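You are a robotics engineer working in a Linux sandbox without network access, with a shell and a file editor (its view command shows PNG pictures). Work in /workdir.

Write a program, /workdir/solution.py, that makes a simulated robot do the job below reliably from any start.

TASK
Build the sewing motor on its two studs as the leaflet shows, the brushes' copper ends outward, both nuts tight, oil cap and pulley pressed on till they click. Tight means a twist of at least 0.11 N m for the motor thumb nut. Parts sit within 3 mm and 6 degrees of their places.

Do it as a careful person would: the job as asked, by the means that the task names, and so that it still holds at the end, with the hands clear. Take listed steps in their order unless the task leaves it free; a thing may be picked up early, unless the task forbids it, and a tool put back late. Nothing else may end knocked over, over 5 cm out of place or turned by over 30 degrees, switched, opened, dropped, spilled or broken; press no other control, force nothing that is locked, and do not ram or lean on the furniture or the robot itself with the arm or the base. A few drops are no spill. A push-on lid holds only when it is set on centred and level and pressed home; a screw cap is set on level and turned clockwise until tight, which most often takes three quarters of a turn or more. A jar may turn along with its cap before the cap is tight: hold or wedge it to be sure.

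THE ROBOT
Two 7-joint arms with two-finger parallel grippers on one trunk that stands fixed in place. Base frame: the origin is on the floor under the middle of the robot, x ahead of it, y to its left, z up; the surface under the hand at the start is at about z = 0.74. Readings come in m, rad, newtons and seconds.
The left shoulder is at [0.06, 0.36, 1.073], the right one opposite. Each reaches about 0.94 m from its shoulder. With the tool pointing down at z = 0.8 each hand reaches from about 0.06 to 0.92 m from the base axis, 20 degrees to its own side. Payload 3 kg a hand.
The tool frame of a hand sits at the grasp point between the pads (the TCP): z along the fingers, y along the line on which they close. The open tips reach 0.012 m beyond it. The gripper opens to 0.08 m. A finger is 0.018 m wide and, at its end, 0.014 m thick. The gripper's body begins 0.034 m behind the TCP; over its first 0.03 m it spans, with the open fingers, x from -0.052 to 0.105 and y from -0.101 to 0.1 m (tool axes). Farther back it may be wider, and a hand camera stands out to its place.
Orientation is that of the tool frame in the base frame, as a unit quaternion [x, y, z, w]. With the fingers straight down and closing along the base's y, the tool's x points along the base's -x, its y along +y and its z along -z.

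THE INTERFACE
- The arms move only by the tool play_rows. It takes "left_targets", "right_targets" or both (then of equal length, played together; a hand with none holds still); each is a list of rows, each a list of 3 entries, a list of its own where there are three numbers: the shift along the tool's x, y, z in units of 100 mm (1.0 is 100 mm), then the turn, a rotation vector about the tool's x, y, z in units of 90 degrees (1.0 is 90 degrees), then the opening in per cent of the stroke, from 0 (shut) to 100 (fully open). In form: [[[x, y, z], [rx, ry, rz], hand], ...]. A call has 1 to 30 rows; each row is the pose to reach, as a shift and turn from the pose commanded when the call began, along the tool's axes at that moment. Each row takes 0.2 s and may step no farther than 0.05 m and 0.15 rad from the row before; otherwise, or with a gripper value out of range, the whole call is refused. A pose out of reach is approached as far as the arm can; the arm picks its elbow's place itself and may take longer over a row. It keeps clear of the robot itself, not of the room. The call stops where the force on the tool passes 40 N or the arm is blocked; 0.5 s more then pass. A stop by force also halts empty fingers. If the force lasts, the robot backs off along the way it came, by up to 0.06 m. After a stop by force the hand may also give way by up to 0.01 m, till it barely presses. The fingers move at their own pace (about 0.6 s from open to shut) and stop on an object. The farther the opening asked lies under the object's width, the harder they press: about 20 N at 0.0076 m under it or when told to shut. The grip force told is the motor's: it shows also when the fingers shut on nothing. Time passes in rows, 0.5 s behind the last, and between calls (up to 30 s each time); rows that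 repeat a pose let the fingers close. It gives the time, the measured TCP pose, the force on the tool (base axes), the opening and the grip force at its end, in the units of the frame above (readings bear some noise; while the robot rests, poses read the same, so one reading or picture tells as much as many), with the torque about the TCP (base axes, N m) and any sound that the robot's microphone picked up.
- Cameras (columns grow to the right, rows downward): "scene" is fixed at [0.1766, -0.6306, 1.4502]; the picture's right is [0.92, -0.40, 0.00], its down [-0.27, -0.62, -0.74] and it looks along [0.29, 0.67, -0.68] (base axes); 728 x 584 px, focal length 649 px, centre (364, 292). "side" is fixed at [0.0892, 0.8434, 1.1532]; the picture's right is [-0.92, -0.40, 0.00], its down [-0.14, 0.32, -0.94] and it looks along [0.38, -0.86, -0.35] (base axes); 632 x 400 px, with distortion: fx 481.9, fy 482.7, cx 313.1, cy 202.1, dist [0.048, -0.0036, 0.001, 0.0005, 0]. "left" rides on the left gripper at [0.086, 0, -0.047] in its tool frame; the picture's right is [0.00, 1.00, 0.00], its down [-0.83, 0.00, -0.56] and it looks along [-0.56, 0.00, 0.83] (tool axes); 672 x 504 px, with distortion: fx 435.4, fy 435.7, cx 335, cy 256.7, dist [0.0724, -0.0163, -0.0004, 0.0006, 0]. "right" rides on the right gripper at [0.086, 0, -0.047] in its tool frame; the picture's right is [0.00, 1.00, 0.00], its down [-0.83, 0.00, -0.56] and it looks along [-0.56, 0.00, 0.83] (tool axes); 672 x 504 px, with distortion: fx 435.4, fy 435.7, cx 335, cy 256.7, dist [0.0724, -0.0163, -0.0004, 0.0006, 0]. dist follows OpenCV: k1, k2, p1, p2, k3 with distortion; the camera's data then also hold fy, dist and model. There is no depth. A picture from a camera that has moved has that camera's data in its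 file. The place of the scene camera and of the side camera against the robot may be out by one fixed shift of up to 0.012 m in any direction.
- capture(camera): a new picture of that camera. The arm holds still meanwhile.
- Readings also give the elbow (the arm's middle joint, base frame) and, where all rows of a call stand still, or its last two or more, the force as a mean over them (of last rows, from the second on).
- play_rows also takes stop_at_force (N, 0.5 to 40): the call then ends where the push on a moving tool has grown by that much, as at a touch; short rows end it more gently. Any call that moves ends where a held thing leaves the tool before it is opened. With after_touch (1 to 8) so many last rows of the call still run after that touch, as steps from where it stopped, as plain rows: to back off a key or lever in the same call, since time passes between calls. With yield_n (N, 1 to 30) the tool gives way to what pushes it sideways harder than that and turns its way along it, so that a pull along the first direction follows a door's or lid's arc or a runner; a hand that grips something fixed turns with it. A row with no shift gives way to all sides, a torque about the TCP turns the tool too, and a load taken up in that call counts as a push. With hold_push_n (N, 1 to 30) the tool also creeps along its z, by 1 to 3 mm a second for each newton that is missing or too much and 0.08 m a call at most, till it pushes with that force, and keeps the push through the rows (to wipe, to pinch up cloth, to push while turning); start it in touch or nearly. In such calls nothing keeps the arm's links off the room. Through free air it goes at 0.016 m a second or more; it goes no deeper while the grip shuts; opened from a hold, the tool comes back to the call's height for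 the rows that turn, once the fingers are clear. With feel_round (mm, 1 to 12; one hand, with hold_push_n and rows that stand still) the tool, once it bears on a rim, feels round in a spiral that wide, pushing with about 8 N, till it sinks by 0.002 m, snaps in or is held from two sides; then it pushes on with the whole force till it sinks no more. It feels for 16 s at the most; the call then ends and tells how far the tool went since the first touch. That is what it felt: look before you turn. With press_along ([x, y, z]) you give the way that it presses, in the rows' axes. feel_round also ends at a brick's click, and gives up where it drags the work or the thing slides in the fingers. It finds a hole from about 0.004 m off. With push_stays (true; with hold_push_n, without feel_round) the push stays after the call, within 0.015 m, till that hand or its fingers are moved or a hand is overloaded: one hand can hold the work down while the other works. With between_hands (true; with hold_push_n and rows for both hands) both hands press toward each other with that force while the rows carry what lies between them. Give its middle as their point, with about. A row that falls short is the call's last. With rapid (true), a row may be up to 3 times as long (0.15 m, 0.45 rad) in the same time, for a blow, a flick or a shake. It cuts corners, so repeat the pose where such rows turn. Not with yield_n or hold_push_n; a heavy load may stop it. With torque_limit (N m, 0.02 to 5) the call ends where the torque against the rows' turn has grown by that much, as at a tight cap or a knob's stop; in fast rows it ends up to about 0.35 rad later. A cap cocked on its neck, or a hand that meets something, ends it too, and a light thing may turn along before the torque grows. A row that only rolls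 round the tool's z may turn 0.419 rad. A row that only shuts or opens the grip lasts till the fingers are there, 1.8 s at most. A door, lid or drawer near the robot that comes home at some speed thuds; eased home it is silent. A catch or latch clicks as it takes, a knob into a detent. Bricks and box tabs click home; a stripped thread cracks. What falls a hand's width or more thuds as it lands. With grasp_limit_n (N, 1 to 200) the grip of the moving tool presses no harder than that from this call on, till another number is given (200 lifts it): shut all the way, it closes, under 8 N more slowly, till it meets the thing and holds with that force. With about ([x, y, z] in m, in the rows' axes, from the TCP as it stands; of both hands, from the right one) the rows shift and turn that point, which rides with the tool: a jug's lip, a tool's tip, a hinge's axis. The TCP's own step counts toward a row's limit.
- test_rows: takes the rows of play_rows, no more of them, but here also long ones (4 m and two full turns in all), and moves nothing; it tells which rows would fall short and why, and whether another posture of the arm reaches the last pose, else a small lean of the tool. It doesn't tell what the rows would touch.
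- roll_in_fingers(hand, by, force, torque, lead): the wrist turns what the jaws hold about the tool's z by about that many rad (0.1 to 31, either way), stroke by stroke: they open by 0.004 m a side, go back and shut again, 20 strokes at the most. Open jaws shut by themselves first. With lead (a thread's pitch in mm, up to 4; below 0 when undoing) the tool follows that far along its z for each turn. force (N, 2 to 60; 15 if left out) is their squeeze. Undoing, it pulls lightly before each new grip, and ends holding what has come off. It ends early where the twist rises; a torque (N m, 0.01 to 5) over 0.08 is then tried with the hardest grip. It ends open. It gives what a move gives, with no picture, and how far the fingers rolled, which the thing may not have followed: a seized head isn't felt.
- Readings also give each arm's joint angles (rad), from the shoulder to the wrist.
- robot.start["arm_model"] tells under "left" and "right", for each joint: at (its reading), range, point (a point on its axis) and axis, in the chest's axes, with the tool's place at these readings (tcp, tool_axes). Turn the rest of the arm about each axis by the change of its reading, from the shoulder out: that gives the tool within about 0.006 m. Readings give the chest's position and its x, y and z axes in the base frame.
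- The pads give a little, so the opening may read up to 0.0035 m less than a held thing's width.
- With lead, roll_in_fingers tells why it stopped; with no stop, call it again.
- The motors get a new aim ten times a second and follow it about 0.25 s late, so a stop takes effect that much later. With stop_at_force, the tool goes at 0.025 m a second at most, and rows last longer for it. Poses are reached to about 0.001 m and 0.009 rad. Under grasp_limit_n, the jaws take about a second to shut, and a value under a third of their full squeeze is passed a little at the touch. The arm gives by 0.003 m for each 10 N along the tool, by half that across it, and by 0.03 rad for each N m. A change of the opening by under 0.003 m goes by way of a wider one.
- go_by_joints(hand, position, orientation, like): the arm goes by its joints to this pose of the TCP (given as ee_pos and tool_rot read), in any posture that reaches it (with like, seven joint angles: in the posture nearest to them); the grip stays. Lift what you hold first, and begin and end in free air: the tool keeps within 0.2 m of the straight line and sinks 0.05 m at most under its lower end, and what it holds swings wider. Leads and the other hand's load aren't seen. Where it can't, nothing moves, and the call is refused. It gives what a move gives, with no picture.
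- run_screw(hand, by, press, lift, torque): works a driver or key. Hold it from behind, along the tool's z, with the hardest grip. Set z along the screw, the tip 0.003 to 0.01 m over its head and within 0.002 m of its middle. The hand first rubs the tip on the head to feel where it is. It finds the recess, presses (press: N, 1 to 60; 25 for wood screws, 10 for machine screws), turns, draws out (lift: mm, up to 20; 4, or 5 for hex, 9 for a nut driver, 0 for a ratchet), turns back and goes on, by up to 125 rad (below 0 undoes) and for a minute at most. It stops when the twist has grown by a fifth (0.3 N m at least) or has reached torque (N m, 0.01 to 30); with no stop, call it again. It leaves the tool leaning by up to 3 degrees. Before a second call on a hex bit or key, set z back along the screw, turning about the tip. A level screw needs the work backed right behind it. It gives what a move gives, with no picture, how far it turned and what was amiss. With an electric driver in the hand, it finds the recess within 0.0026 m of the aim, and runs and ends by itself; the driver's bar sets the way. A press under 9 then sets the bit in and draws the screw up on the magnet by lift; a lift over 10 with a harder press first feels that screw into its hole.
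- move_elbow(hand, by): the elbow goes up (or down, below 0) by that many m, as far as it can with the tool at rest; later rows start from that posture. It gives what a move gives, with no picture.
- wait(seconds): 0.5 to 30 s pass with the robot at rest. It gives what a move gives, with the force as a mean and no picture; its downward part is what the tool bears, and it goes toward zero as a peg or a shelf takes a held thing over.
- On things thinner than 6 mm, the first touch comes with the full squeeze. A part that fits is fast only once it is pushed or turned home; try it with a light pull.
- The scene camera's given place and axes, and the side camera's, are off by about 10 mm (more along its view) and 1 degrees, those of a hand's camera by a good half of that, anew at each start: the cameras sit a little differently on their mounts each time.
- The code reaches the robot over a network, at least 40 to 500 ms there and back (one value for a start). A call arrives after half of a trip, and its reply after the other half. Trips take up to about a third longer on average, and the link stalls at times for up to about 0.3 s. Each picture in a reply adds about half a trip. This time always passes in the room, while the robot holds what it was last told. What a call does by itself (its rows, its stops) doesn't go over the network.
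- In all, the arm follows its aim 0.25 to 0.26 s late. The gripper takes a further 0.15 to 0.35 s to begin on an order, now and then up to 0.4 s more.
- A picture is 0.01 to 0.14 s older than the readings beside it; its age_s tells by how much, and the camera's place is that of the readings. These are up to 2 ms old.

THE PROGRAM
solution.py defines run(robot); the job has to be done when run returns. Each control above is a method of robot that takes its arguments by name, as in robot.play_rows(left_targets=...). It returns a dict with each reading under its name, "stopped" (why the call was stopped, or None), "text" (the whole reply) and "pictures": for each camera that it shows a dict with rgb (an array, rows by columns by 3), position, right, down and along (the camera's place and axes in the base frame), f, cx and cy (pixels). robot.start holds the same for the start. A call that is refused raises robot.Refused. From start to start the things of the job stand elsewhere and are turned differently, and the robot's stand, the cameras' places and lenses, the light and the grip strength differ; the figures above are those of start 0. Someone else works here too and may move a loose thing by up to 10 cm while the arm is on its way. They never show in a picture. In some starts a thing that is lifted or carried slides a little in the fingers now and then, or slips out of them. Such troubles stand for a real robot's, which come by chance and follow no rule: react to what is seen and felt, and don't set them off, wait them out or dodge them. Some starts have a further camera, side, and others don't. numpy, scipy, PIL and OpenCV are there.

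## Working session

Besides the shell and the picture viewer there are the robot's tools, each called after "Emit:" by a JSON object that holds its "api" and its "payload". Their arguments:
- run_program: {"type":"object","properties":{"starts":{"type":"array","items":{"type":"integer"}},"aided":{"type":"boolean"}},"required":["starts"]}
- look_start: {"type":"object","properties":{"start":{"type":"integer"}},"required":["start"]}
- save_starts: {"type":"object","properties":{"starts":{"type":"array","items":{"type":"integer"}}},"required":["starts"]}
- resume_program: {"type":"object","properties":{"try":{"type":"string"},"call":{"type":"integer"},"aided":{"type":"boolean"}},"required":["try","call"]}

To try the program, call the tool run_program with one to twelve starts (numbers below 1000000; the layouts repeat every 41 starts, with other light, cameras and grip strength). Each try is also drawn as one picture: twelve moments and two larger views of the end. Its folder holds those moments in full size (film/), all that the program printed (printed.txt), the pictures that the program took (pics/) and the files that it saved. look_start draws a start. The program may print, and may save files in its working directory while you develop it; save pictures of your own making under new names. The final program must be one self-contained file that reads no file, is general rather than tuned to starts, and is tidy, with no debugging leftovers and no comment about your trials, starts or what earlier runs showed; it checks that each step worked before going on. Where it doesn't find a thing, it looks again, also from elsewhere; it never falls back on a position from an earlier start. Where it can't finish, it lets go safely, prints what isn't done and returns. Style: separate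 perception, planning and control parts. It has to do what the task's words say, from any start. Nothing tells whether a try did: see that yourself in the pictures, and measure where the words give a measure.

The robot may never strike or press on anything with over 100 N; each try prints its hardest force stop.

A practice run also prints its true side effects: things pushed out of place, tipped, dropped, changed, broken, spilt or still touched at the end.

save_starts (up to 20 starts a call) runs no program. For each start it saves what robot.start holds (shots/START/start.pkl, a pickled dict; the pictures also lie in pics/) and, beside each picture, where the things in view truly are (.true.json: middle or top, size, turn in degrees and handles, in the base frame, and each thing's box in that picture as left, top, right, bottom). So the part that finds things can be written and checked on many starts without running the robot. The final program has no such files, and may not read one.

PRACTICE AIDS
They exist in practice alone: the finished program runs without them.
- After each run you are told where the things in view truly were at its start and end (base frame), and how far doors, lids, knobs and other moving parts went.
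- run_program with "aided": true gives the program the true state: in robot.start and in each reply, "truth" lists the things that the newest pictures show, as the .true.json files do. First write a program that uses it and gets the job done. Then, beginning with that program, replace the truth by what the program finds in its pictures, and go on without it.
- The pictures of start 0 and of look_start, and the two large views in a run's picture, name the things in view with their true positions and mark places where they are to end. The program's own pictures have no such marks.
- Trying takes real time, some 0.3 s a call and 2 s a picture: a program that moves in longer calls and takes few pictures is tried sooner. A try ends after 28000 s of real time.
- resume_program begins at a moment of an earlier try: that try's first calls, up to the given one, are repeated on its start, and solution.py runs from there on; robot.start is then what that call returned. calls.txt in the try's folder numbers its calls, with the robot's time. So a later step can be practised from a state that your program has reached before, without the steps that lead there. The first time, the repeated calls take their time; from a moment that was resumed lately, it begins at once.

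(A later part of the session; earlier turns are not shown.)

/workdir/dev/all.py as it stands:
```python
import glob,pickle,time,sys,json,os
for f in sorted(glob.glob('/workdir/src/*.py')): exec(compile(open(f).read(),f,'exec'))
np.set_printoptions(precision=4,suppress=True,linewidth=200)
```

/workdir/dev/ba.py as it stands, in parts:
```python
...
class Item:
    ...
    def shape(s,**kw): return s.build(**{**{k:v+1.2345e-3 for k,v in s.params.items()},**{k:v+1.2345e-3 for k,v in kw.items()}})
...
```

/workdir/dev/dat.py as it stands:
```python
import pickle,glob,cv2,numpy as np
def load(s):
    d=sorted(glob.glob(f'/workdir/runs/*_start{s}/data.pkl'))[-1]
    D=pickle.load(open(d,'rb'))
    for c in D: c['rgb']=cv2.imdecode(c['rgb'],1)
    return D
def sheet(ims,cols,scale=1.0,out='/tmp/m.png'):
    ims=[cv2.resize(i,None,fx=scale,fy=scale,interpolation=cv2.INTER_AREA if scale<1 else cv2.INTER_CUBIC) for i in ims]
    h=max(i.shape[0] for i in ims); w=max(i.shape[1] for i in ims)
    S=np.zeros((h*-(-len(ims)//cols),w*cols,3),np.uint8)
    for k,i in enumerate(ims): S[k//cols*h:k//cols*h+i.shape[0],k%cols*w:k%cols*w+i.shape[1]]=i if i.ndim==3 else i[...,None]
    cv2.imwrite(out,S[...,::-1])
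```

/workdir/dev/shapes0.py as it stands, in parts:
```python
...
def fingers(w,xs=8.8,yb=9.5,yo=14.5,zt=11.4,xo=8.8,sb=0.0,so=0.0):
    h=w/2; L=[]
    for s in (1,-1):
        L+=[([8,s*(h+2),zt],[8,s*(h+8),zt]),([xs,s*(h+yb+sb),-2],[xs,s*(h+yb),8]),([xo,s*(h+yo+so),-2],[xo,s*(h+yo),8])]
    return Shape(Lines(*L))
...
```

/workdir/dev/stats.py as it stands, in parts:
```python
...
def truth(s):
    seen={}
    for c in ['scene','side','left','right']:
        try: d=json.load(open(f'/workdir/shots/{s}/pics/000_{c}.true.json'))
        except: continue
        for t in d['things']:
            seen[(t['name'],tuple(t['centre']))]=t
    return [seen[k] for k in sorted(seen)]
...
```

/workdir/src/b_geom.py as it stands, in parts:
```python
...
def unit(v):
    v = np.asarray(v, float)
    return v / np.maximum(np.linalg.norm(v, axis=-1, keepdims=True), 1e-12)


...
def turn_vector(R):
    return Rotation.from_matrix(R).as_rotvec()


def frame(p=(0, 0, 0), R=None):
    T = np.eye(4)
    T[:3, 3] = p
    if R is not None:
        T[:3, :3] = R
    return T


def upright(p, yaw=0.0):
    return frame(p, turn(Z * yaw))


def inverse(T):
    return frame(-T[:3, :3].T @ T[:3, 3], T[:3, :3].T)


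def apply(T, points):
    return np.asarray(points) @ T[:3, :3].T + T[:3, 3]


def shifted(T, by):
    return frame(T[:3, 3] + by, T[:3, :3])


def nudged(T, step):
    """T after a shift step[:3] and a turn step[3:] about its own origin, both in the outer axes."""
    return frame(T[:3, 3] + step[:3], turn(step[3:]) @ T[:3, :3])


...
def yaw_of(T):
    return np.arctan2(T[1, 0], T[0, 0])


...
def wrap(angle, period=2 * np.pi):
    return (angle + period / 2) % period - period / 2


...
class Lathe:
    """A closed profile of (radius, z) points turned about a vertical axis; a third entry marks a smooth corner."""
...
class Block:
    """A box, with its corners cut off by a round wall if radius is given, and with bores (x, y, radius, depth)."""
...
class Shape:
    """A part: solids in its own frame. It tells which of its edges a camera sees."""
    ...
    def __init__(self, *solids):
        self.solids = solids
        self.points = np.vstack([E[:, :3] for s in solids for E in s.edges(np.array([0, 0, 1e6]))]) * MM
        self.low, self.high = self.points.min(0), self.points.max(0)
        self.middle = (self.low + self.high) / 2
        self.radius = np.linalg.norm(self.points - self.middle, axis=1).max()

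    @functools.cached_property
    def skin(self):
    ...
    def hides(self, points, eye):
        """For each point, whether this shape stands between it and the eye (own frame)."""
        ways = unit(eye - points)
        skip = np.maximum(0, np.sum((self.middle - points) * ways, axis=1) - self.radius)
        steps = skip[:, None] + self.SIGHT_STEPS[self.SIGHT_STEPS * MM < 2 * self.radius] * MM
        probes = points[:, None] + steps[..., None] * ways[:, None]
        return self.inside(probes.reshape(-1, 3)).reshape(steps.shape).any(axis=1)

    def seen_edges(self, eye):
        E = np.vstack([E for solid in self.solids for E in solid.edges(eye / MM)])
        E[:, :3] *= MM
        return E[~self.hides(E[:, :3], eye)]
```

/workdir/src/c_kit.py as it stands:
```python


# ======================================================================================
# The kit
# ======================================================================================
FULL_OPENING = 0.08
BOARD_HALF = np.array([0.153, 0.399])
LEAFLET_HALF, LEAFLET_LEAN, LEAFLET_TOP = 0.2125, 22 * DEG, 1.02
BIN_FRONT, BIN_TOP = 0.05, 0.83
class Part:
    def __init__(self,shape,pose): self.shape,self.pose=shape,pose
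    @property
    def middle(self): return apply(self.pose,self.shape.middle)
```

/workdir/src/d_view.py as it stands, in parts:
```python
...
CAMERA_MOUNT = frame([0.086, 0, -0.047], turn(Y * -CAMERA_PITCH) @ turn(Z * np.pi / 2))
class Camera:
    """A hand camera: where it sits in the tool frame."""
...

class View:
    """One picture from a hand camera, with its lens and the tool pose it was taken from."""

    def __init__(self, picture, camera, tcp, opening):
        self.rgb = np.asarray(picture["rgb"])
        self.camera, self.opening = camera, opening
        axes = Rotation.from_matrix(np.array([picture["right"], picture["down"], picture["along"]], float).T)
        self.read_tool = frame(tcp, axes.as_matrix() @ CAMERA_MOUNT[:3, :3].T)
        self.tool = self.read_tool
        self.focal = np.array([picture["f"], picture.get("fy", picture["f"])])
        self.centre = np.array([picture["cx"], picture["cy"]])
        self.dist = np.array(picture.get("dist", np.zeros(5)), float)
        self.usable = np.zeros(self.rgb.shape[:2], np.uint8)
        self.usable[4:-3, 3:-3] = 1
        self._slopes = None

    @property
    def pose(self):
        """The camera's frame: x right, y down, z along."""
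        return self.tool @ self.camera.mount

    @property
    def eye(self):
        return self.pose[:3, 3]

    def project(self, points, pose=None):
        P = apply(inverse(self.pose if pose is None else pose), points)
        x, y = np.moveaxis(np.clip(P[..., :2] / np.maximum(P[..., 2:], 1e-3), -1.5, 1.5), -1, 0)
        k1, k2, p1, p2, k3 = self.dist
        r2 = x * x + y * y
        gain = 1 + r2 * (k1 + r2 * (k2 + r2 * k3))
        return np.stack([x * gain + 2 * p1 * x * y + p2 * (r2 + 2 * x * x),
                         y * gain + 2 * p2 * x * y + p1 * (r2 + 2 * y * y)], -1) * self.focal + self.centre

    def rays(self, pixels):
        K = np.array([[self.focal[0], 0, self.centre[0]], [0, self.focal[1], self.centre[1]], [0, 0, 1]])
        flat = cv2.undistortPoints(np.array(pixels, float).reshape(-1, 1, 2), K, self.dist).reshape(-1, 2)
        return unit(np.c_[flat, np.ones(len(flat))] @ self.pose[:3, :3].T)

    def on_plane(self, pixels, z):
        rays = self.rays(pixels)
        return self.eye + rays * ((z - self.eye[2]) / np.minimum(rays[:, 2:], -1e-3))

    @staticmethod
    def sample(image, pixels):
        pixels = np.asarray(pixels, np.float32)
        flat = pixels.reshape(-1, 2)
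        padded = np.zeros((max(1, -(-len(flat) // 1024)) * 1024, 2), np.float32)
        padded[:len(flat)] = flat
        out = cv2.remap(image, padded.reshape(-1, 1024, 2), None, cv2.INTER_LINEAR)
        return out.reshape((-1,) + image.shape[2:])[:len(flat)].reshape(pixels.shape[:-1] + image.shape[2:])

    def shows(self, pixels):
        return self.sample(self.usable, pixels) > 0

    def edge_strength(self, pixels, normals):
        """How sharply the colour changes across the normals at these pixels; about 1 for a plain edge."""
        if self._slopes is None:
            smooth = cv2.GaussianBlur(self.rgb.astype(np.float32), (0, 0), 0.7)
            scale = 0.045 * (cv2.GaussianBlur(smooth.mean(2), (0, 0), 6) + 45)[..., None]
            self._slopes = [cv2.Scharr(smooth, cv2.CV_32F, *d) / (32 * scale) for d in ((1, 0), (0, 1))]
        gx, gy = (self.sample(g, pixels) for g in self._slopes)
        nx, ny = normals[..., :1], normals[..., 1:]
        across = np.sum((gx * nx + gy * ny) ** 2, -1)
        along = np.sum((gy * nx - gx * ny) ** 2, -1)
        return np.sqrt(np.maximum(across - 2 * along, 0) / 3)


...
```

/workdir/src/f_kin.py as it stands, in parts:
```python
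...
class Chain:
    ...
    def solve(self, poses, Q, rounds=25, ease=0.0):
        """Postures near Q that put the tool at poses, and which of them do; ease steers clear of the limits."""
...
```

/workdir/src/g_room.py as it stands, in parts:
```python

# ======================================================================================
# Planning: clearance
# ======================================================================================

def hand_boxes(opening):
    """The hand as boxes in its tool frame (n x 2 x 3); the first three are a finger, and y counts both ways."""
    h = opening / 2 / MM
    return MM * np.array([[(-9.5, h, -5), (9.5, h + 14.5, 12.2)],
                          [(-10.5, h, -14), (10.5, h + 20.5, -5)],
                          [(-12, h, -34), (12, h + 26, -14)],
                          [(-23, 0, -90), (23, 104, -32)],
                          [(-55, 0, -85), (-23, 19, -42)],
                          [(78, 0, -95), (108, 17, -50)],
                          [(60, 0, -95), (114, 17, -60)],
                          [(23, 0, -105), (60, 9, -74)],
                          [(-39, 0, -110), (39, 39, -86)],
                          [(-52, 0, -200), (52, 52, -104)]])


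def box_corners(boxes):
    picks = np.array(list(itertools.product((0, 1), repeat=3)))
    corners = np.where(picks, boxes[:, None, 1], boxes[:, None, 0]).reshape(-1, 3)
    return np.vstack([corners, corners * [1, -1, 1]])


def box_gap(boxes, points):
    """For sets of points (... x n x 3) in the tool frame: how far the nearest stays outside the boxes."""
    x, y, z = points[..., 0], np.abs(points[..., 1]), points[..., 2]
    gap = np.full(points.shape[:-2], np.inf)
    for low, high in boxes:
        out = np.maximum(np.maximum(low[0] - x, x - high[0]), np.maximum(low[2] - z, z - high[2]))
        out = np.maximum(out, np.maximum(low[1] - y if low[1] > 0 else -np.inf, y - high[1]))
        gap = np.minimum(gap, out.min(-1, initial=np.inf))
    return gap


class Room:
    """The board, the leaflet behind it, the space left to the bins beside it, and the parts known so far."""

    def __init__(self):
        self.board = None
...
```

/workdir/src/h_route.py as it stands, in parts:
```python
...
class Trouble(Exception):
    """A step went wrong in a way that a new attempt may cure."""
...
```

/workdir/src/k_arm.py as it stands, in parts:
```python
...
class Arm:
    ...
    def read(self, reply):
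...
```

View /tmp/m.png

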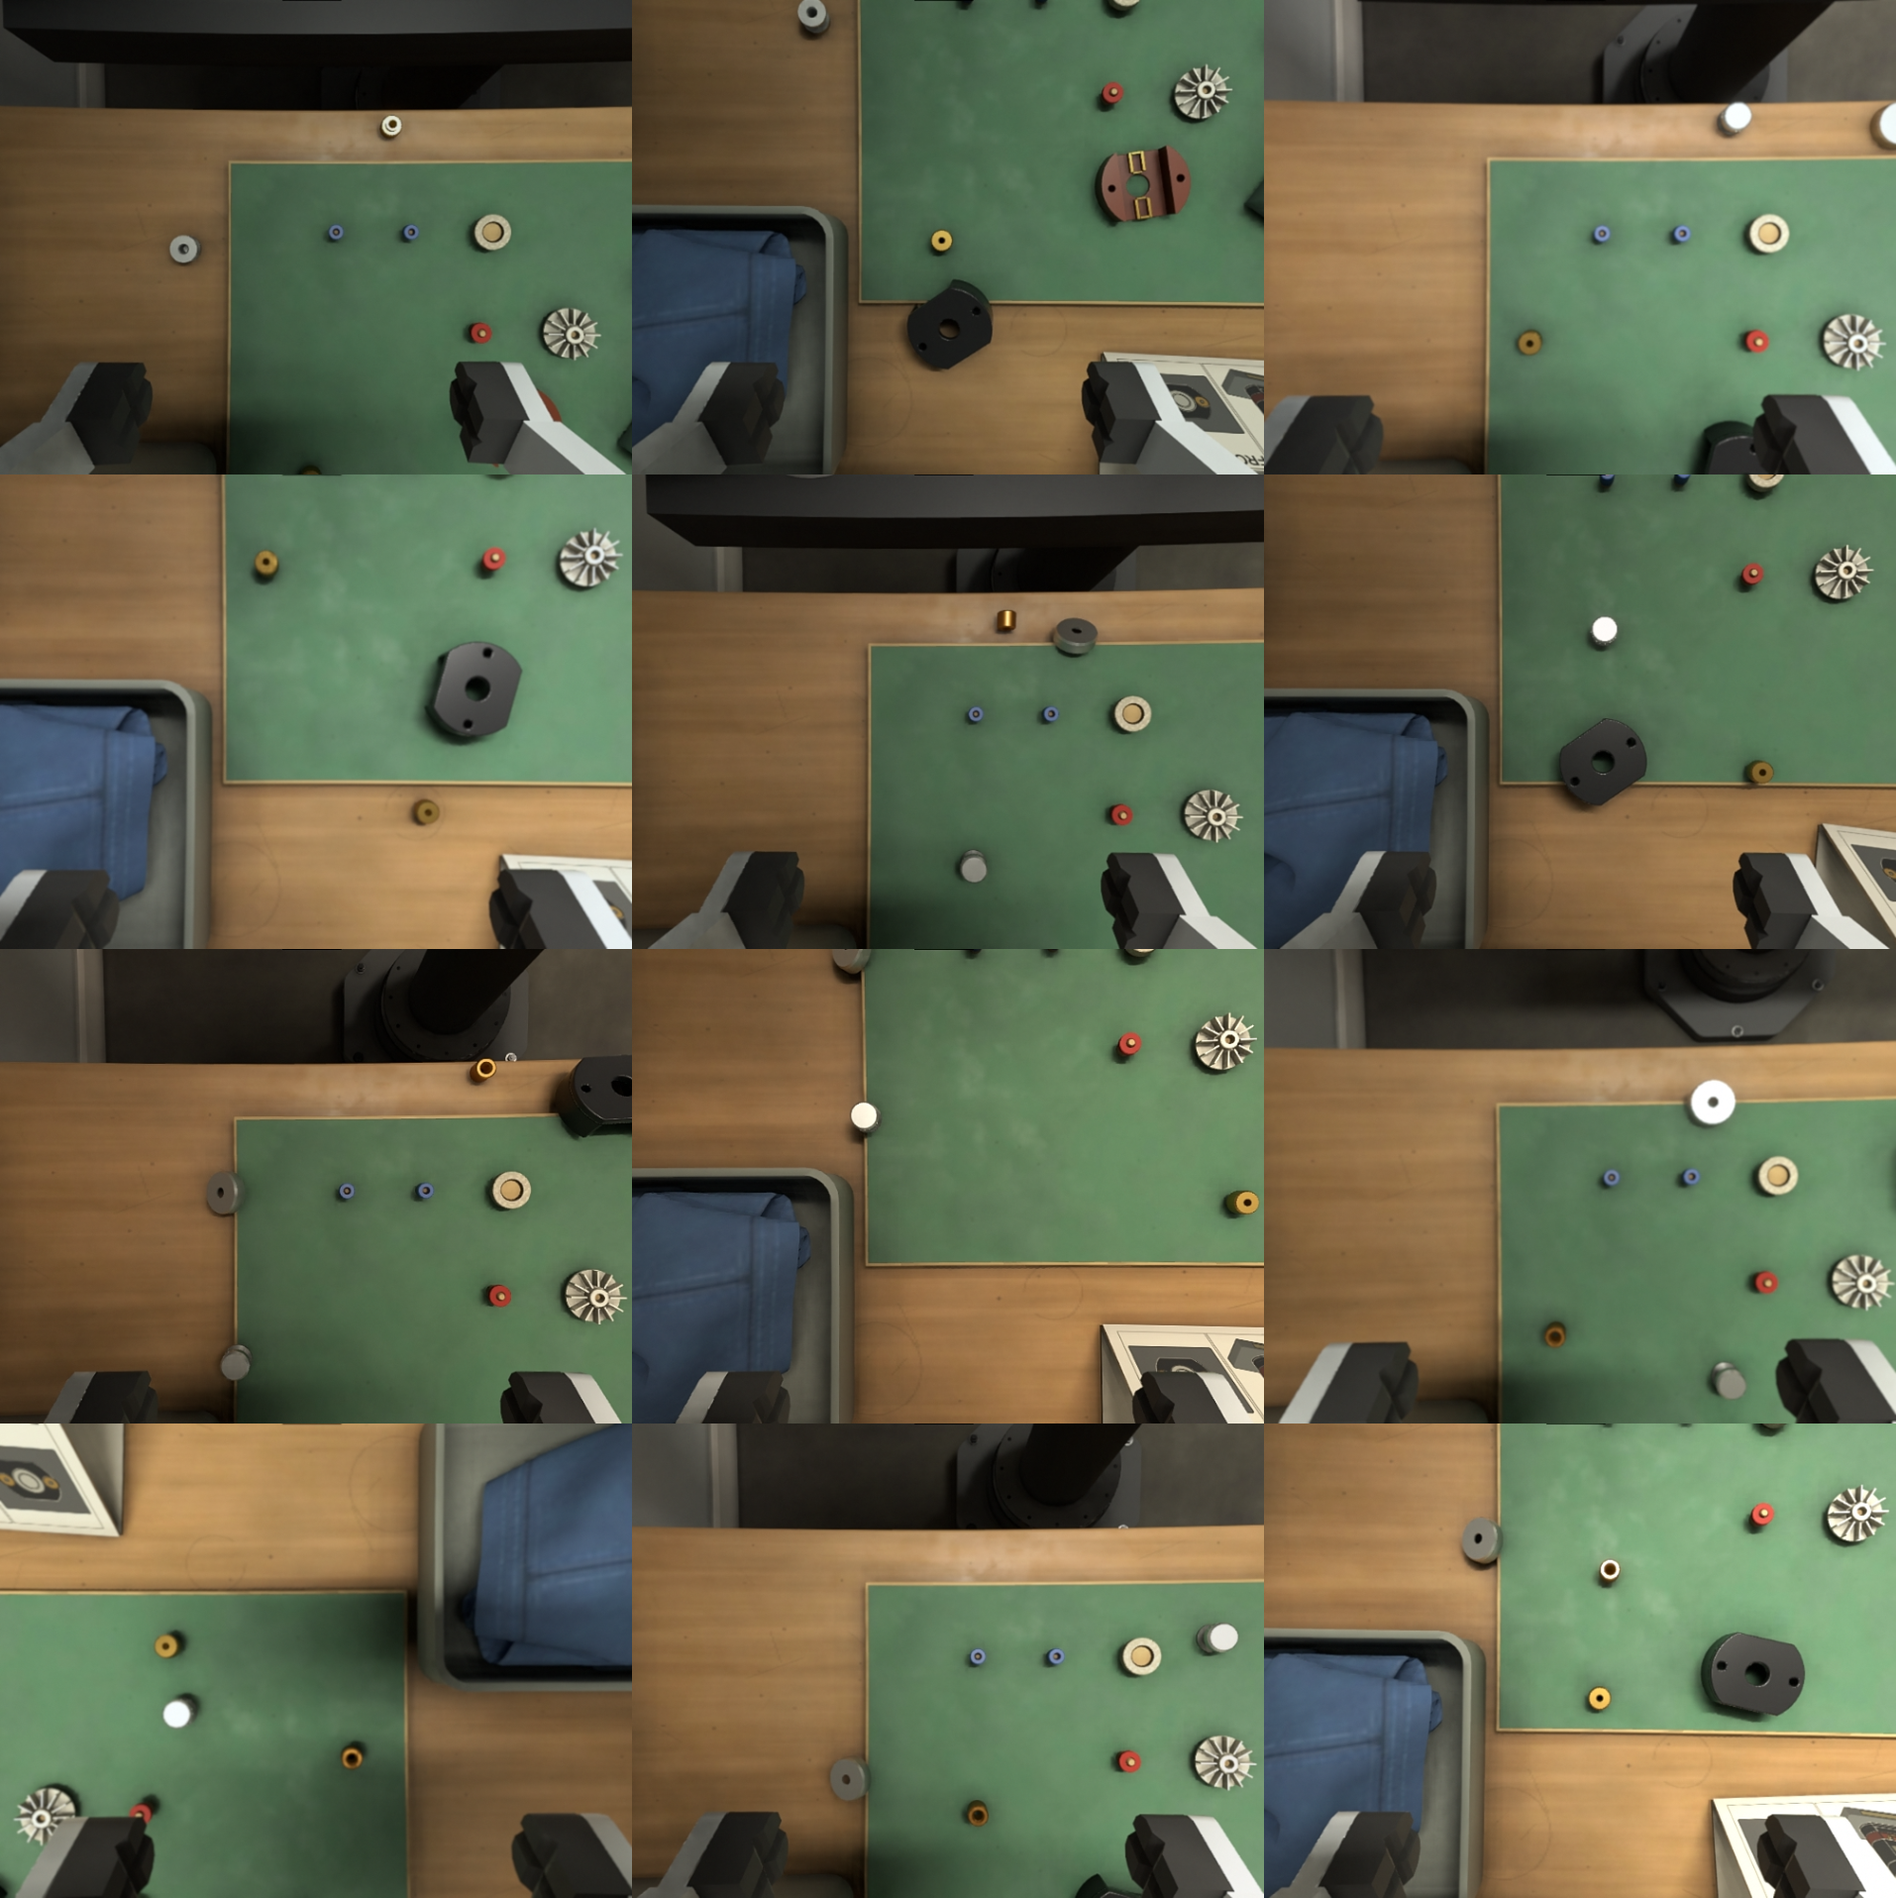

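```bash
cd /workdir; python - <<'E'
import re
s=open('src/b_geom.py').read()
s=s.replace('''        self.radius = np.linalg.norm(self.points - self.middle, axis=1).max()
''','''        self.radius = np.linalg.norm(self.points - self.middle, axis=1).max()
        self._sketches = {}
''')
s+='''
    def sketch(self, eye):
        """Some of the edges seen from about where eye is; cheap enough to try many poses."""
        way = np.round(6 * unit(eye - self.middle))
        key = tuple(way)
        if key not in self._sketches:
            edges = self.seen_edges(self.middle + 0.3 * unit(way + 0.01))
            self._sketches[key] = edges[np.linspace(0, len(edges) - 1, min(len(edges), 140)).astype(int)]
        return self._sketches[key]
'''
open('src/b_geom.py','w').write(s)

s=open('src/g_room.py').read()
i=s.index('def hand_boxes'); j=s.index('def box_gap')
hand=s[i:j]; s=s[:i]+s[j:]
open('src/g_room.py','w').write(s)

open('src/c_kit.py','w').write('''

# ======================================================================================
# The hand, the bench and the parts
# ======================================================================================

FULL_OPENING = 0.08
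BOARD_HALF = np.array([0.153, 0.399])
LEAFLET_HALF, LEAFLET_LEAN, LEAFLET_TOP = 0.2125, 22 * DEG, 1.02
BIN_FRONT, BIN_TOP = 0.05, 0.83
STUD = 26.5


'''+hand+'''def housing(z, x=(-35, 35), bores=()):
    """A slice of the motor's outline: a disc with two flats."""
    return Block(x, (-26.8, 26.8), z, 33.8, bores)


BASE_SHAPE = Shape(Block((-54.3, 54.3), (-44.3, 44.3), (0.3, 21.6)), housing((21.6, 31.6), bores=[(0, 0, 8.5, 6.1)]),
                   housing((31.6, 41.8), (19.2, 35)), housing((31.6, 41.8), (-35, -19.2)),
                   *[Lathe([(0, 41.8), (2.4, 41.8), (2.4, 144.8, 0), (1.6, 146), (0, 146)], (x, 0)) for x in (STUD, -STUD)])


class Part:
    def __init__(self,shape,pose): self.shape,self.pose=shape,pose
    @property
    def middle(self): return apply(self.pose,self.shape.middle)
''')

s=open('src/d_view.py').read()
i=s.index('class View:')
s=s[:i]+'''class View:
    """One picture from a hand camera, with its lens and the tool pose it was taken from."""

    SECTORS = 8

    def __init__(self, picture, camera, tcp, opening):
        self.rgb = np.asarray(picture["rgb"])
        self.camera, self.opening = camera, opening
        axes = Rotation.from_matrix(np.array([picture["right"], picture["down"], picture["along"]], float).T)
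        self.read_tool = frame(tcp, axes.as_matrix() @ CAMERA_MOUNT[:3, :3].T)
        self.tool = self.read_tool
        self.focal = np.array([picture["f"], picture.get("fy", picture["f"])])
        self.centre = np.array([picture["cx"], picture["cy"]])
        self.dist = np.array(picture.get("dist", np.zeros(5)), float)
        self.mask_fingers()

    def mask_fingers(self):
        """Marks as usable all of the picture but its rim and the fingers."""
        self.usable = np.zeros(self.rgb.shape[:2], np.uint8)
        self.usable[4:-3, 3:-3] = 1
        for corners in box_corners(hand_boxes(self.opening)[:3]).reshape(-1, 8, 3):
            hull = cv2.convexHull(self.project(corners, self.camera.mount).astype(np.int32))
            cv2.fillConvexPoly(self.usable, hull, 0)

    @property
    def pose(self):
        """The camera's frame: x right, y down, z along."""
        return self.tool @ self.camera.mount

    @property
    def eye(self):
        return self.pose[:3, 3]

    def project(self, points, pose=None):
        P = apply(inverse(self.pose if pose is None else pose), points)
        x, y = np.moveaxis(np.clip(P[..., :2] / np.maximum(P[..., 2:], 1e-3), -1.5, 1.5), -1, 0)
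        k1, k2, p1, p2, k3 = self.dist
        r2 = x * x + y * y
        gain = 1 + r2 * (k1 + r2 * (k2 + r2 * k3))
        return np.stack([x * gain + 2 * p1 * x * y + p2 * (r2 + 2 * x * x),
                         y * gain + 2 * p2 * x * y + p1 * (r2 + 2 * y * y)], -1) * self.focal + self.centre

    def on_plane(self, pixels, z):
        K = np.array([[self.focal[0], 0, self.centre[0]], [0, self.focal[1], self.centre[1]], [0, 0, 1]])
        flat = cv2.undistortPoints(np.array(pixels, float).reshape(-1, 1, 2), K, self.dist).reshape(-1, 2)
        rays = np.c_[flat, np.ones(len(flat))] @ self.pose[:3, :3].T
        return self.eye + rays * ((z - self.eye[2]) / np.minimum(rays[:, 2:], -1e-3))

    def scale_at(self, point):
        """Pixels per metre."""
        return self.focal[0] / max((point - self.eye) @ self.pose[:3, 2], 0.02)

    @staticmethod
    def sample(image, pixels):
        pixels = np.asarray(pixels, np.float32)
        flat = pixels.reshape(-1, 2)
        padded = np.zeros((max(1, -(-len(flat) // 256)) * 256, 2), np.float32)
        padded[:len(flat)] = flat
        out = cv2.remap(image, padded.reshape(-1, 256, 2), None, cv2.INTER_LINEAR)
        return out.reshape((-1,) + image.shape[2:])[:len(flat)].reshape(pixels.shape[:-1] + image.shape[2:])

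    def shows(self, pixels):
        return self.sample(self.usable, pixels) > 0

    @functools.cached_property
    def slopes(self):
        """How the colour changes along the rows and down the columns; about 1 at a plain edge."""
        smooth = cv2.GaussianBlur(self.rgb.astype(np.float32), (0, 0), 0.7)
        scale = 0.045 * (cv2.GaussianBlur(smooth.mean(2), (0, 0), 6) + 45)[..., None]
        return [cv2.Scharr(smooth, cv2.CV_32F, *d) / (32 * scale) for d in ((1, 0), (0, 1))]

    def edge_strength(self, pixels, normals):
        gx, gy = (self.sample(g, pixels) for g in self.slopes)
        nx, ny = normals[..., :1], normals[..., 1:]
        across = np.sum((gx * nx + gy * ny) ** 2, -1)
        along = np.sum((gy * nx - gx * ny) ** 2, -1)
        return np.sqrt(np.maximum(across - 2 * along, 0) / 3)

    @functools.cached_property
    def edge_maps(self):
        """For each direction of an edge's normal: how surely such an edge runs near each pixel (0 to 255)."""
        gx, gy = self.slopes
        xx, xy, yy = ((a * b).sum(2) for a, b in ((gx, gx), (gx, gy), (gy, gy)))
        maps = []
        for angle in np.arange(self.SECTORS) * np.pi / self.SECTORS:
            c, s = np.float32(np.cos(angle)), np.float32(np.sin(angle))
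            across = c * c * xx + 2 * c * s * xy + s * s * yy
            strength = np.sqrt(np.maximum(3 * across - 2 * (xx + yy), 0) / 3)
            maps.append(cv2.GaussianBlur(np.clip(strength - 0.2, 0, 1), (0, 0), 1.0) * 255)
        return np.array(maps, np.uint8)


class Outline:
    """The edges of a shape that one view should show, and where the picture has them."""

    def __init__(self, view, edges):
        self.view = view
        self.points, self.ways = edges[:, :3], edges[:, 3:]

    @classmethod
    def of(cls, view, shape, pose, screens=(), most=500):
        """Leaves out what the picture doesn't hold and what the parts in screens hide."""
        edges = shape.seen_edges(apply(inverse(pose), view.eye))
        edges = edges[view.shows(view.project(apply(pose, edges[:, :3])))]
        edges = edges[::1 + len(edges) // most]
        for other in screens:
            to_other = inverse(other.pose)
            edges = edges[~other.shape.hides(apply(to_other @ pose, edges[:, :3]), apply(to_other, view.eye))]
        return cls(view, edges)

    def placed(self, pose):
        pixels, ahead = self.view.project(apply(pose, [self.points, self.points + 1e-4 * self.ways]))
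        ways = unit(ahead - pixels)
        return pixels, np.c_[-ways[:, 1], ways[:, 0]]

    def slide(self, pose, reach):
        """The shift within reach pixels that lays the outline best on the picture's edges, and its merit."""
        pixels, normals = self.placed(pose)
        maps = self.view.edge_maps
        sectors = np.round(np.arctan2(normals[:, 1], normals[:, 0]) / np.pi * len(maps)).astype(int) % len(maps)
        total = np.zeros((2 * reach + 1, 2 * reach + 1), np.uint32)
        for sector, (u, v) in zip(sectors, np.round(pixels).astype(int) - reach):
            window = maps[sector, max(v, 0):max(v + len(total), 0), max(u, 0):max(u + len(total), 0)]
            total[max(-v, 0):, max(-u, 0):][:window.shape[0], :window.shape[1]] += window
        v, u = np.unravel_index(total.argmax(), total.shape)
        return np.array([u, v]) - reach, total.max() / (255 * max(len(pixels), 1))

    def match(self, pose, reach):
        """For each edge point: its normal, how far along it the picture's edge lies (pixels), and a weight."""
        pixels, normals = self.placed(pose)
        steps = np.arange(-reach - 1, reach + 1.01, 0.5)
        S = self.view.edge_strength(pixels[:, None] + steps[:, None] * normals[:, None], normals[:, None])
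        peak = (S[:, 1:-1] >= S[:, :-2]) & (S[:, 1:-1] > S[:, 2:])
        merit = peak * S[:, 1:-1] / (S[:, 1:-1] + 1) * np.exp(-(steps[1:-1] / reach) ** 2)
        rows, k = np.arange(len(S)), merit.argmax(1) + 1
        before, best, after = S[rows, k - 1], S[rows, k], S[rows, k + 1]
        misses = steps[k] + 0.25 * np.clip((before - after) / np.minimum(before - 2 * best + after, -1e-6), -1, 1)
        return normals, misses, np.clip(best - 0.25, 0, 1) * (merit.max(1) > 0)

    def pulls(self, pose, normals):
        """The edge points in the base frame, and how far each goes along its normal per metre that it shifts."""
        points = apply(pose, self.points)
        pixels = self.view.project(points + 1e-6 * np.vstack([np.eye(3), [0, 0, 0]])[:, None])
        return points, np.sum((pixels[:3] - pixels[3]) * normals, -1).T / 1e-6

    def support(self, pose):
        """For each edge point, how well the picture bears it out (0 to 1)."""
        _, misses, weights = self.match(pose, 2)
        return weights * np.exp(-(misses / 1.2) ** 2)


def leverage(points, pulls, centre, axes=np.eye(3)):
    """How edge points answer to a shift and a turn about centre, both told in axes (n x 6)."""
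    return np.c_[pulls @ axes, np.cross(points - centre, pulls) @ axes]


def robust_step(misses, weights, slopes, scale, prior, offset):
    """One Gauss-Newton step that plays down stray edges; prior is each unknown's spread about -offset."""
    step = np.zeros(slopes.shape[1])
    for _ in range(3):
        w = weights / (1 + ((misses - slopes @ step) / scale) ** 2) ** 2
        normal = slopes.T @ (slopes * w[:, None]) + np.diag(1 / prior ** 2)
        step = np.linalg.solve(normal, slopes.T @ (w * misses) - offset / prior ** 2)
    return step
'''
open('src/d_view.py','w').write(s)

open('src/e1_calib.py','w').write('''

# ======================================================================================
# Perception: the board, and how the cameras sit
# ======================================================================================

def top_view(view, origin, half, pitch, z):
    """The picture laid out on the level z round origin (rows along its x): colours, and where it is known."""
    x, y = np.meshgrid(*[np.arange(-h, h + pitch / 2, pitch) for h in half], indexing="ij")
    pixels = view.project(apply(frame([*origin[:2, 3], z], origin[:3, :3]), np.stack([x, y, 0 * x], -1)))
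    return view.sample(view.rgb, pixels).astype(np.float32), view.shows(pixels)


def is_green(rgb):
    r, g, b = np.moveaxis(np.asarray(rgb, np.float32), -1, 0)
    return (g > 1.12 * r + 2) & (g > 1.08 * b + 2)


def find_board(views):
    """The board's pose, from its green face."""
    pitch, half, best = 0.003, np.array([0.51, 0.9]), (0, None)
    size = tuple(np.round((2 * BOARD_HALF - 0.006) / pitch).astype(int))
    for yaw in np.arange(-12, 13) * DEG:
        origin = upright([0.55, 0, BOARD_Z], yaw)
        tops = [top_view(view, origin, half, pitch, BOARD_Z) for view in views]
        votes = np.sign(sum(known * (2.0 * is_green(rgb) - 1) for rgb, known in tops))
        merit = ndimage.uniform_filter(votes, size, mode="constant")
        if merit.max() > best[0]:
            cell = np.array(np.unravel_index(merit.argmax(), merit.shape)) - 0.5 * (1 - np.array(size) % 2)
            best = merit.max(), origin @ frame([*(cell * pitch - half), 0])
    if best[0] < 0.45:
        raise Trouble("the board isn't in sight")
    return best[1]


def calibrate(views, things):
    """Finds how the cameras sit on the hands and where the upright things stand, from many views of them."""
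    cameras = list({view.camera.side: view.camera for view in views}.values())
    prior = np.r_[np.tile([8 * MM] * 3 + [1 * DEG] * 3, len(cameras)), np.tile([0.05, 0.05, 0.3], len(things)),
                  np.full(3 * len(views), 0.1 * MM)]
    first_view = 6 * len(cameras) + 3 * len(things)
    offset = np.zeros(len(prior))
    for stage, reach in enumerate((30, 12, 5, 3, 2, 2, 2)):
        if stage in (0, 2, 4):
            for view in views:
                view.mask_fingers()
            outlines = [(k, j, Outline.of(view, thing.shape, thing.pose, [t for t in things if t is not thing]))
                        for k, view in enumerate(views) for j, thing in enumerate(things)]
        rows = []
        for k, j, outline in outlines:
            view, pose = outline.view, things[j].pose
            if len(outline.points) < (150 if reach > 5 else 20):
                continue
            if reach > 5:
                normals = outline.placed(pose)[1]
                shift, merit = outline.slide(pose, reach)
                misses, weights = normals @ shift, np.full(len(normals), merit ** 2)
            else:
                normals, misses, weights = outline.match(pose, reach)
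            points, pulls = outline.pulls(pose, normals)
            slopes = np.zeros((len(points), len(prior)))
            slopes[:, 6 * cameras.index(view.camera):][:, :6] = -leverage(points, pulls, view.eye, view.tool[:3, :3])
            slopes[:, 6 * len(cameras) + 3 * j:][:, :3] = leverage(points, pulls, pose[:3, 3])[:, [0, 1, 5]]
            slopes[:, first_view + 3 * k:][:, :3] = -pulls
            rows.append((misses, weights, slopes))
        step = robust_step(*map(np.concatenate, zip(*rows)), max(1.0, reach / 2), prior, offset)
        offset += step
        for k, camera in enumerate(cameras):
            camera.mount = nudged(camera.mount, step[6 * k:6 * k + 6])
        for j, thing in enumerate(things):
            x, y, yaw = step[6 * len(cameras) + 3 * j:][:3]
            thing.pose = nudged(thing.pose, np.array([x, y, 0, 0, 0, yaw]))
        for k, view in enumerate(views):
            view.tool = shifted(view.tool, step[first_view + 3 * k:][:3])
''')
E
cat > dev/p0.py <<'E'
exec(open('/workdir/dev/all.py').read()); sys.path.insert(0,'/workdir/dev')
from dat import *
TR=pickle.load(open('/workdir/dev/truth.pkl','rb'))
def views_of(s,mounts=None):
    cams={h:Camera(h) for h in ('left','right')}; V=[]
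    if mounts:
        for h in cams: cams[h].mount=mounts[h]
    for c in load(s):
        v=View(c,cams[c['hand']],c['tcp'][:3,3],c['width']); v.tag=c['tag']; v.of=c.get('of'); v.truth=c['truth']; V.append(v)
    return cams,V
def tget(s,n): return [t for t in TR[s] if n in t['name']]
def tboard(s): return frame(np.array(tget(s,'fan')[0]['centre'])*[1,1,0]+[0.015,0.125,BOARD_Z])
def tbase(s):
    b=tget(s,'lower')[0]; return upright([*b['centre'][:2],BOARD_Z],b['yaw']*DEG)
def draw(v,items,zoom=1,box=None,gamma=0.7,screens=()):
    im=(255*(v.rgb/255.)**gamma).astype(np.uint8)
    im[cv2.morphologyEx(v.usable,cv2.MORPH_GRADIENT,np.ones((2,2),np.uint8))>0]=(0,255,255)
    o=np.zeros(2)
    if box is not None:
        c,r=box; o=np.round(np.array(c)-r); im=cv2.warpAffine(im,np.array([[1,0,-o[0]],[0,1,-o[1]]],float),(2*r,2*r))
    im=cv2.resize(im,None,fx=zoom,fy=zoom,interpolation=cv2.INTER_CUBIC)
    for sh,T in items:
        O=Outline.of(v,sh,T,screens,most=3000)
        if len(O.points)<2: continue
        s=O.support(T)
        for p,w in zip(O.placed(T)[0],s): cv2.circle(im,tuple(np.round(((p-o+0.5)*zoom-0.5)*8).astype(int)),6,(0,255,0) if w>0.3 else (255,0,255),-1,cv2.LINE_AA,3)
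    return im
E
cat > dev/t2.py <<'E'
exec(open('/workdir/dev/p0.py').read())
out={}
for s in range(int(sys.argv[1]),int(sys.argv[2])):
    t=time.time(); cams,V=views_of(s)
    B=find_board([v for v in V if v.tag=='high']); t1=time.time()
    rng=np.random.default_rng(s)
    base=Part(BASE_SHAPE,nudged(tbase(s),np.r_[rng.normal(0,0.005,2),0,0,0,rng.normal(0,2*DEG)]))
    W=[v for v in V if v.tag!='near']
    calibrate(W,[base]); t2=time.time()
    sup=[Outline.of(v,BASE_SHAPE,base.pose).support(base.pose).mean() for v in W if v.tag=='base']
    print(s,'board',((B-tboard(s))[:2,3]*1e3).round(1),round(yaw_of(B)/DEG,1),'base',((base.pose-tbase(s))[:2,3]*1e3).round(1),round(wrap(yaw_of(base.pose)-yaw_of(tbase(s)))/DEG,1),
      *[(np.r_[(c.mount-CAMERA_MOUNT)[:3,3]*1e3,turn_vector(c.mount[:3,:3]@CAMERA_MOUNT[:3,:3].T)/DEG]).round(1) for c in cams.values()],'sup %.2f %.2f'%(min(sup),np.mean(sup)),'t %.1f %.1f'%(t1-t,t2-t1),flush=True)
    out[s]=dict(mounts={h:c.mount for h,c in cams.items()},base=base.pose,tools=[v.tool for v in V])
pickle.dump(out,open(f'/tmp/cal{sys.argv[1]}.pkl','wb'))
E
export OMP_NUM_THREADS=1 OPENBLAS_NUM_THREADS=1; python dev/t2.py 41 47
```

```text
41 board [ 4.  -9.7] 1.0 base [0.1 0.2] 0.3 [  9.6   2.5 -11.   -0.   -0.2   0.2] [ 3.8  4.5  3.2 -0.2  0.4 -0.3] sup 0.60 0.64 t 4.0 5.0
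42 board [-5.5 -5.5] 0.0 base [-0.   0.1] 0.5 [-2.2  1.7 -3.7 -0.3 -0.1  0.3] [-8.7  0.3 -0.1 -0.5  0.1  0. ] sup 0.59 0.64 t 3.7 5.1
43 board [-2.7  1.7] -1.0 base [-0.   0.1] -0.5 [  7.3  -1.2 -12.3  -0.1   0.3   0.2] [ 1.2 -3.2 -6.1 -0.2 -0.4 -0.6] sup 0.57 0.62 t 4.6 5.1
44 board [  6.5 -12.5] 0.0 base [-0.1  0.2] -0.5 [ 5.5  2.7 -4.1 -0.9  0.3  0.1] [-4.8  3.6 10.2  0.2  0.1 -0.1] sup 0.56 0.62 t 4.1 5.3
45 board [2.1 0.7] -1.0 base [-0.1  0.2] -0.1 [ 3.5  3.3 -2.2  0.7  0.3 -0.2] [  5.3   3.9 -11.1  -0.1  -0.3  -0. ] sup 0.51 0.59 t 4.1 5.0
46 board [ 1.9 -8.3] -1.0 base [0.  0.1] -0.3 [ 7.3  0.8 -3.8 -0.5  0.2 -0.1] [-3.6 -1.3  4.   0.3 -0.3  0.4] sup 0.53 0.64 t 4.2 5.5
```

```bash
cd /workdir; export OMP_NUM_THREADS=1 OPENBLAS_NUM_THREADS=1; sed -i 's/^import glob,pickle,time,sys,json,os/import glob,pickle,time,sys,json,os\nimport cv2; cv2.setNumThreads(1)/' dev/all.py; python dev/t2.py 41 61 > /tmp/a.txt & python dev/t2.py 61 81 > /tmp/b.txt; wait; cat /tmp/a.txt /tmp/b.txt | tail -34 | sed 's/  */ /g' | cut -d' ' -f1-60 | awk '{print}' | cut -c1-140; python -c "
import pickle
a=pickle.load(open('/tmp/cal41.pkl','rb')); a.update(pickle.load(open('/tmp/cal61.pkl','rb'))); pickle.dump(a,open('dev/cal.pkl','wb'))"
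```

```text
47 board [ 1.8 -7.8] 1.0 base [ 0.2 -0.1] -0.1 [-1.6 0.9 -0.4 -0.6 -0.3 -0.3] [ 5.7 1.9 1.8 -0. -0.1 -0.2] sup 0.55 0.60 t 4.3 5.4
48 board [-1. -2.6] -2.0 base [0.1 0.1] 0.1 [ 0.7 2.7 4.3 -0.6 0.5 -0.3] [-1.9 0.1 -0.1 0.2 -0.7 -0.1] sup 0.46 0.58 t 4.6 4.9
49 board [-11.1 -4. ] 1.0 base [-0.1 0.3] -0.1 [-4.2 -3.5 0.2 0.5 -0.8 0.1] [-7.1 2. -0.1 -0.5 -0.1 0.2] sup 0.48 0.61 t 4.6 5.3
50 board [0.7 5.2] 1.0 base [ 0.1 -0.2] 0.0 [-7.6 -2.6 9.8 0.3 -0.1 -0.1] [ 7.2 1.1 -4.2 -0.5 0.2 -0.5] sup 0.51 0.63 t 4.0 5.1
51 board [ 1.5 -5.5] 0.0 base [-0. 0.2] -0.2 [ 3.3 1.8 -6.1 0.1 0.5 -0.1] [-6.8 2.2 5.2 -0.1 0.3 -0.1] sup 0.57 0.63 t 4.5 4.8
52 board [ 1.3 -2.2] -1.0 base [-0.1 0.3] 0.3 [-4.6 3.4 8.6 -0.5 0.6 -0.3] [ 0.2 -4.7 -9. 0. 0.1 -0.3] sup 0.52 0.63 t 4.2 4.5
53 board [0.5 1.5] 0.0 base [-0.1 -0.1] -0.4 [-0.1 1. -3.6 0.2 -0.1 0.4] [ 0.6 -2.3 3.1 0.3 -0. -0.1] sup 0.55 0.60 t 3.7 4.6
54 board [ 1. -1.1] -1.0 base [-0.1 0.1] 0.0 [-4.6 -1.7 8.2 -0.2 0.1 -0.1] [ 0.7 -0.2 -7.6 -0.4 0.1 -0.4] sup 0.50 0.62 t 4.0 4.9
55 board [-5.5 6.2] 1.0 base [-0.1 -0.2] -0.0 [-10.2 -1.5 6.5 0.3 -0. -0. ] [ 9.5 -1.3 -9.5 -0.1 -0.5 0. ] sup 0.56 0.60 t 4.5 5.5
56 board [-4.5 -5.5] 0.0 base [-0.1 -0.1] -0.0 [-6.6 3.7 0.8 -0.5 0.1 0. ] [-2.2 -3.3 -3.4 0.1 -0.1 -0. ] sup 0.54 0.64 t 4.1 5.6
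57 board [-2.5 -0.5] 0.0 base [-0.1 0.3] -0.2 [-4.7 4.4 0.9 0.8 0.2 0. ] [-8.4 -6.1 4.9 -0.3 0.1 -0.4] sup 0.49 0.60 t 3.8 5.3
58 board [-0.3 -3.7] 2.0 base [-0. 0.] -0.3 [-3.9 6.5 -1.6 0.1 -0.3 0.3] [ 7.6 1.9 -4. -0.3 0.5 -0.3] sup 0.50 0.61 t 3.9 3.8
59 board [-6.7 -5.2] -1.0 base [0. 0.] 0.1 [ 2.4 -1.8 0.6 -0.5 -0.1 -0.7] [-7.2 -1.8 -2.3 -0.1 -0.4 -0.1] sup 0.57 0.61 t 4.0 4.1
60 board [-5.5 0.5] 0.0 base [-0.3 0.4] -0.4 [-2.2 -1.2 -2.9 0.1 -0.2 -0.4] [ 9.6 5.3 -11.2 -0.1 -0. 0. ] sup 0.57 0.63 t 4.9 5.3
61 board [-3.2 -1.7] 1.0 base [-0. 0.2] 0.3 [ 1.8 -5.5 -4.6 -0.4 -0.5 0.1] [ 4.2 2.4 -4.3 -0.3 -0. -0.2] sup 0.58 0.63 t 4.8 5.0
62 board [0.5 1.5] 0.0 base [-0.2 0.3] 0.4 [-4.2 -2.5 1.6 -0.3 -0. -0.8] [ 8.5 -0. -9.9 0.5 0.1 0.3] sup 0.56 0.62 t 4.2 4.9
63 board [-3.5 -2.5] 0.0 base [0. 0.3] -0.3 [ 1.9 0. -1.3 -0.1 -0.5 -0.4] [ -0.2 -1.7 -11. 0. 0.4 -0. ] sup 0.58 0.63 t 4.5 5.6
64 board [ 2.5 -2.5] 0.0 base [-0. 0.3] 0.2 [ 1.1 -1.2 -0.5 -0.5 0. -0.1] [ 4.2 -2.5 5.4 0.1 -0.2 0.2] sup 0.57 0.64 t 4.9 4.5
65 board [5.5 0.3] 1.0 base [ 0.1 -0. ] 0.3 [ 5.1 -1.4 -6.2 0.1 -0.5 0.5] [6.9 2.2 6. 0. 0.1 0. ] sup 0.52 0.60 t 3.9 4.7
66 board [ -9.5 -12.5] 0.0 base [-0.1 0.3] -0.2 [ 1. -0.6 -9.5 -0.2 -0.2 -0.3] [-3.5 8.4 0.4 -0.5 -0.5 -0.2] sup 0.60 0.64 t 4.2 4.9
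67 board [-0.5 -9.5] 0.0 base [-0.2 0. ] 0.2 [ 4.4 1.1 -8.1 -0.1 0.1 -0.4] [ 4.3 4.6 -14.5 -0.2 0.1 0.2] sup 0.54 0.63 t 4.2 5.1
68 board [ 0.8 -8.2] -1.0 base [-0.2 0.1] -0.5 [ 7. 0.4 -6.4 -0.3 -0.1 -0.3] [-5.8 3.7 5.8 0. -0. 0.1] sup 0.55 0.62 t 4.7 4.9
69 board [1.5 2.3] -1.0 base [-0.1 0.1] -0.0 [ 6.8 0.9 -1.2 0.4 0.2 0.2] [-4. -3.5 4.2 -0.4 -0.6 0.4] sup 0.56 0.61 t 4.7 5.2
70 board [ 0.5 -3.5] 0.0 base [-0.3 0.5] -0.2 [ 8. -2.5 -12.6 0.1 -0.2 -0.1] [-2.9 -4.1 17. 0.2 -0.1 0.3] sup 0.53 0.60 t 4.1 5.2
71 board [-1.5 2.5] 0.0 base [0.2 0.2] -0.5 [ 5.8 -7.2 -8.6 0.1 -0.4 0.5] [0.9 0.5 2.2 0.3 0.1 0.1] sup 0.50 0.57 t 4.5 5.0
72 board [ 1. -1.1] -1.0 base [-0.1 0.5] -0.2 [ 6. 6.3 -2.8 0.4 0.2 -0. ] [-0.6 -1.2 0.7 0.4 -0.2 0. ] sup 0.56 0.63 t 4.2 5.1
73 board [-5.5 4.5] 0.0 base [0. 0.4] 0.4 [-4.5 -1.5 1.2 0.4 -0.2 0.4] [ 4.6 0.9 -7.8 0.2 -0.3 0.2] sup 0.54 0.62 t 4.8 4.8
74 board [ 4.5 -2.5] 0.0 base [-0.2 0.4] -0.0 [ 3.9 4. 3.4 -0.2 -0.1 0.2] [ 7.1 2.2 -2. 0.3 -0.3 -0.5] sup 0.60 0.64 t 4.0 4.5
75 board [3.5 0.5] 0.0 base [-0. 0.2] -0.1 [ 2.6 0.7 -2.8 0.6 0.4 -0.3] [-3.1 -7.1 5.2 -0.7 0.3 -0.5] sup 0.55 0.64 t 4.1 5.1
76 board [-7.5 -3.5] 0.0 base [-0.1 0. ] 0.3 [ 2.5 -3.3 -10.5 -0.3 0. 0.8] [-4.2 2.9 0. -0.2 -0.5 0. ] sup 0.51 0.57 t 4.5 5.6
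77 board [-5.5 -4.5] 0.0 base [-0.3 0.2] -0.3 [-3.4 0.3 -3.1 -0.1 0.2 -0.3] [ 2.2 -1.5 4. -0.2 -0.7 0.2] sup 0.54 0.62 t 4.0 4.4
78 board [-2. 3.3] 1.0 base [-0.2 0.1] -0.5 [-9.1 0.3 3.9 -0.2 0.4 0.5] [ 6.2 1.9 -7.5 0.3 0. -0.2] sup 0.47 0.60 t 3.2 3.2
79 board [ 0.5 -5.5] 0.0 base [-0. 0.] -0.5 [ 3.4 1.7 1.2 -0. -0.3 -0.3] [-4.9 -2.9 7.1 0. 0. -0.9] sup 0.48 0.61 t 3.8 4.6
80 board [-1.5 -5.5] 0.0 base [-0.2 -0. ] 0.1 [-3.2 -0.2 4.3 0.4 0. -0.8] [-8.3 3.5 15.6 0.2 0.1 -0.3] sup 0.52 0.62 t 4.5 4.8
```

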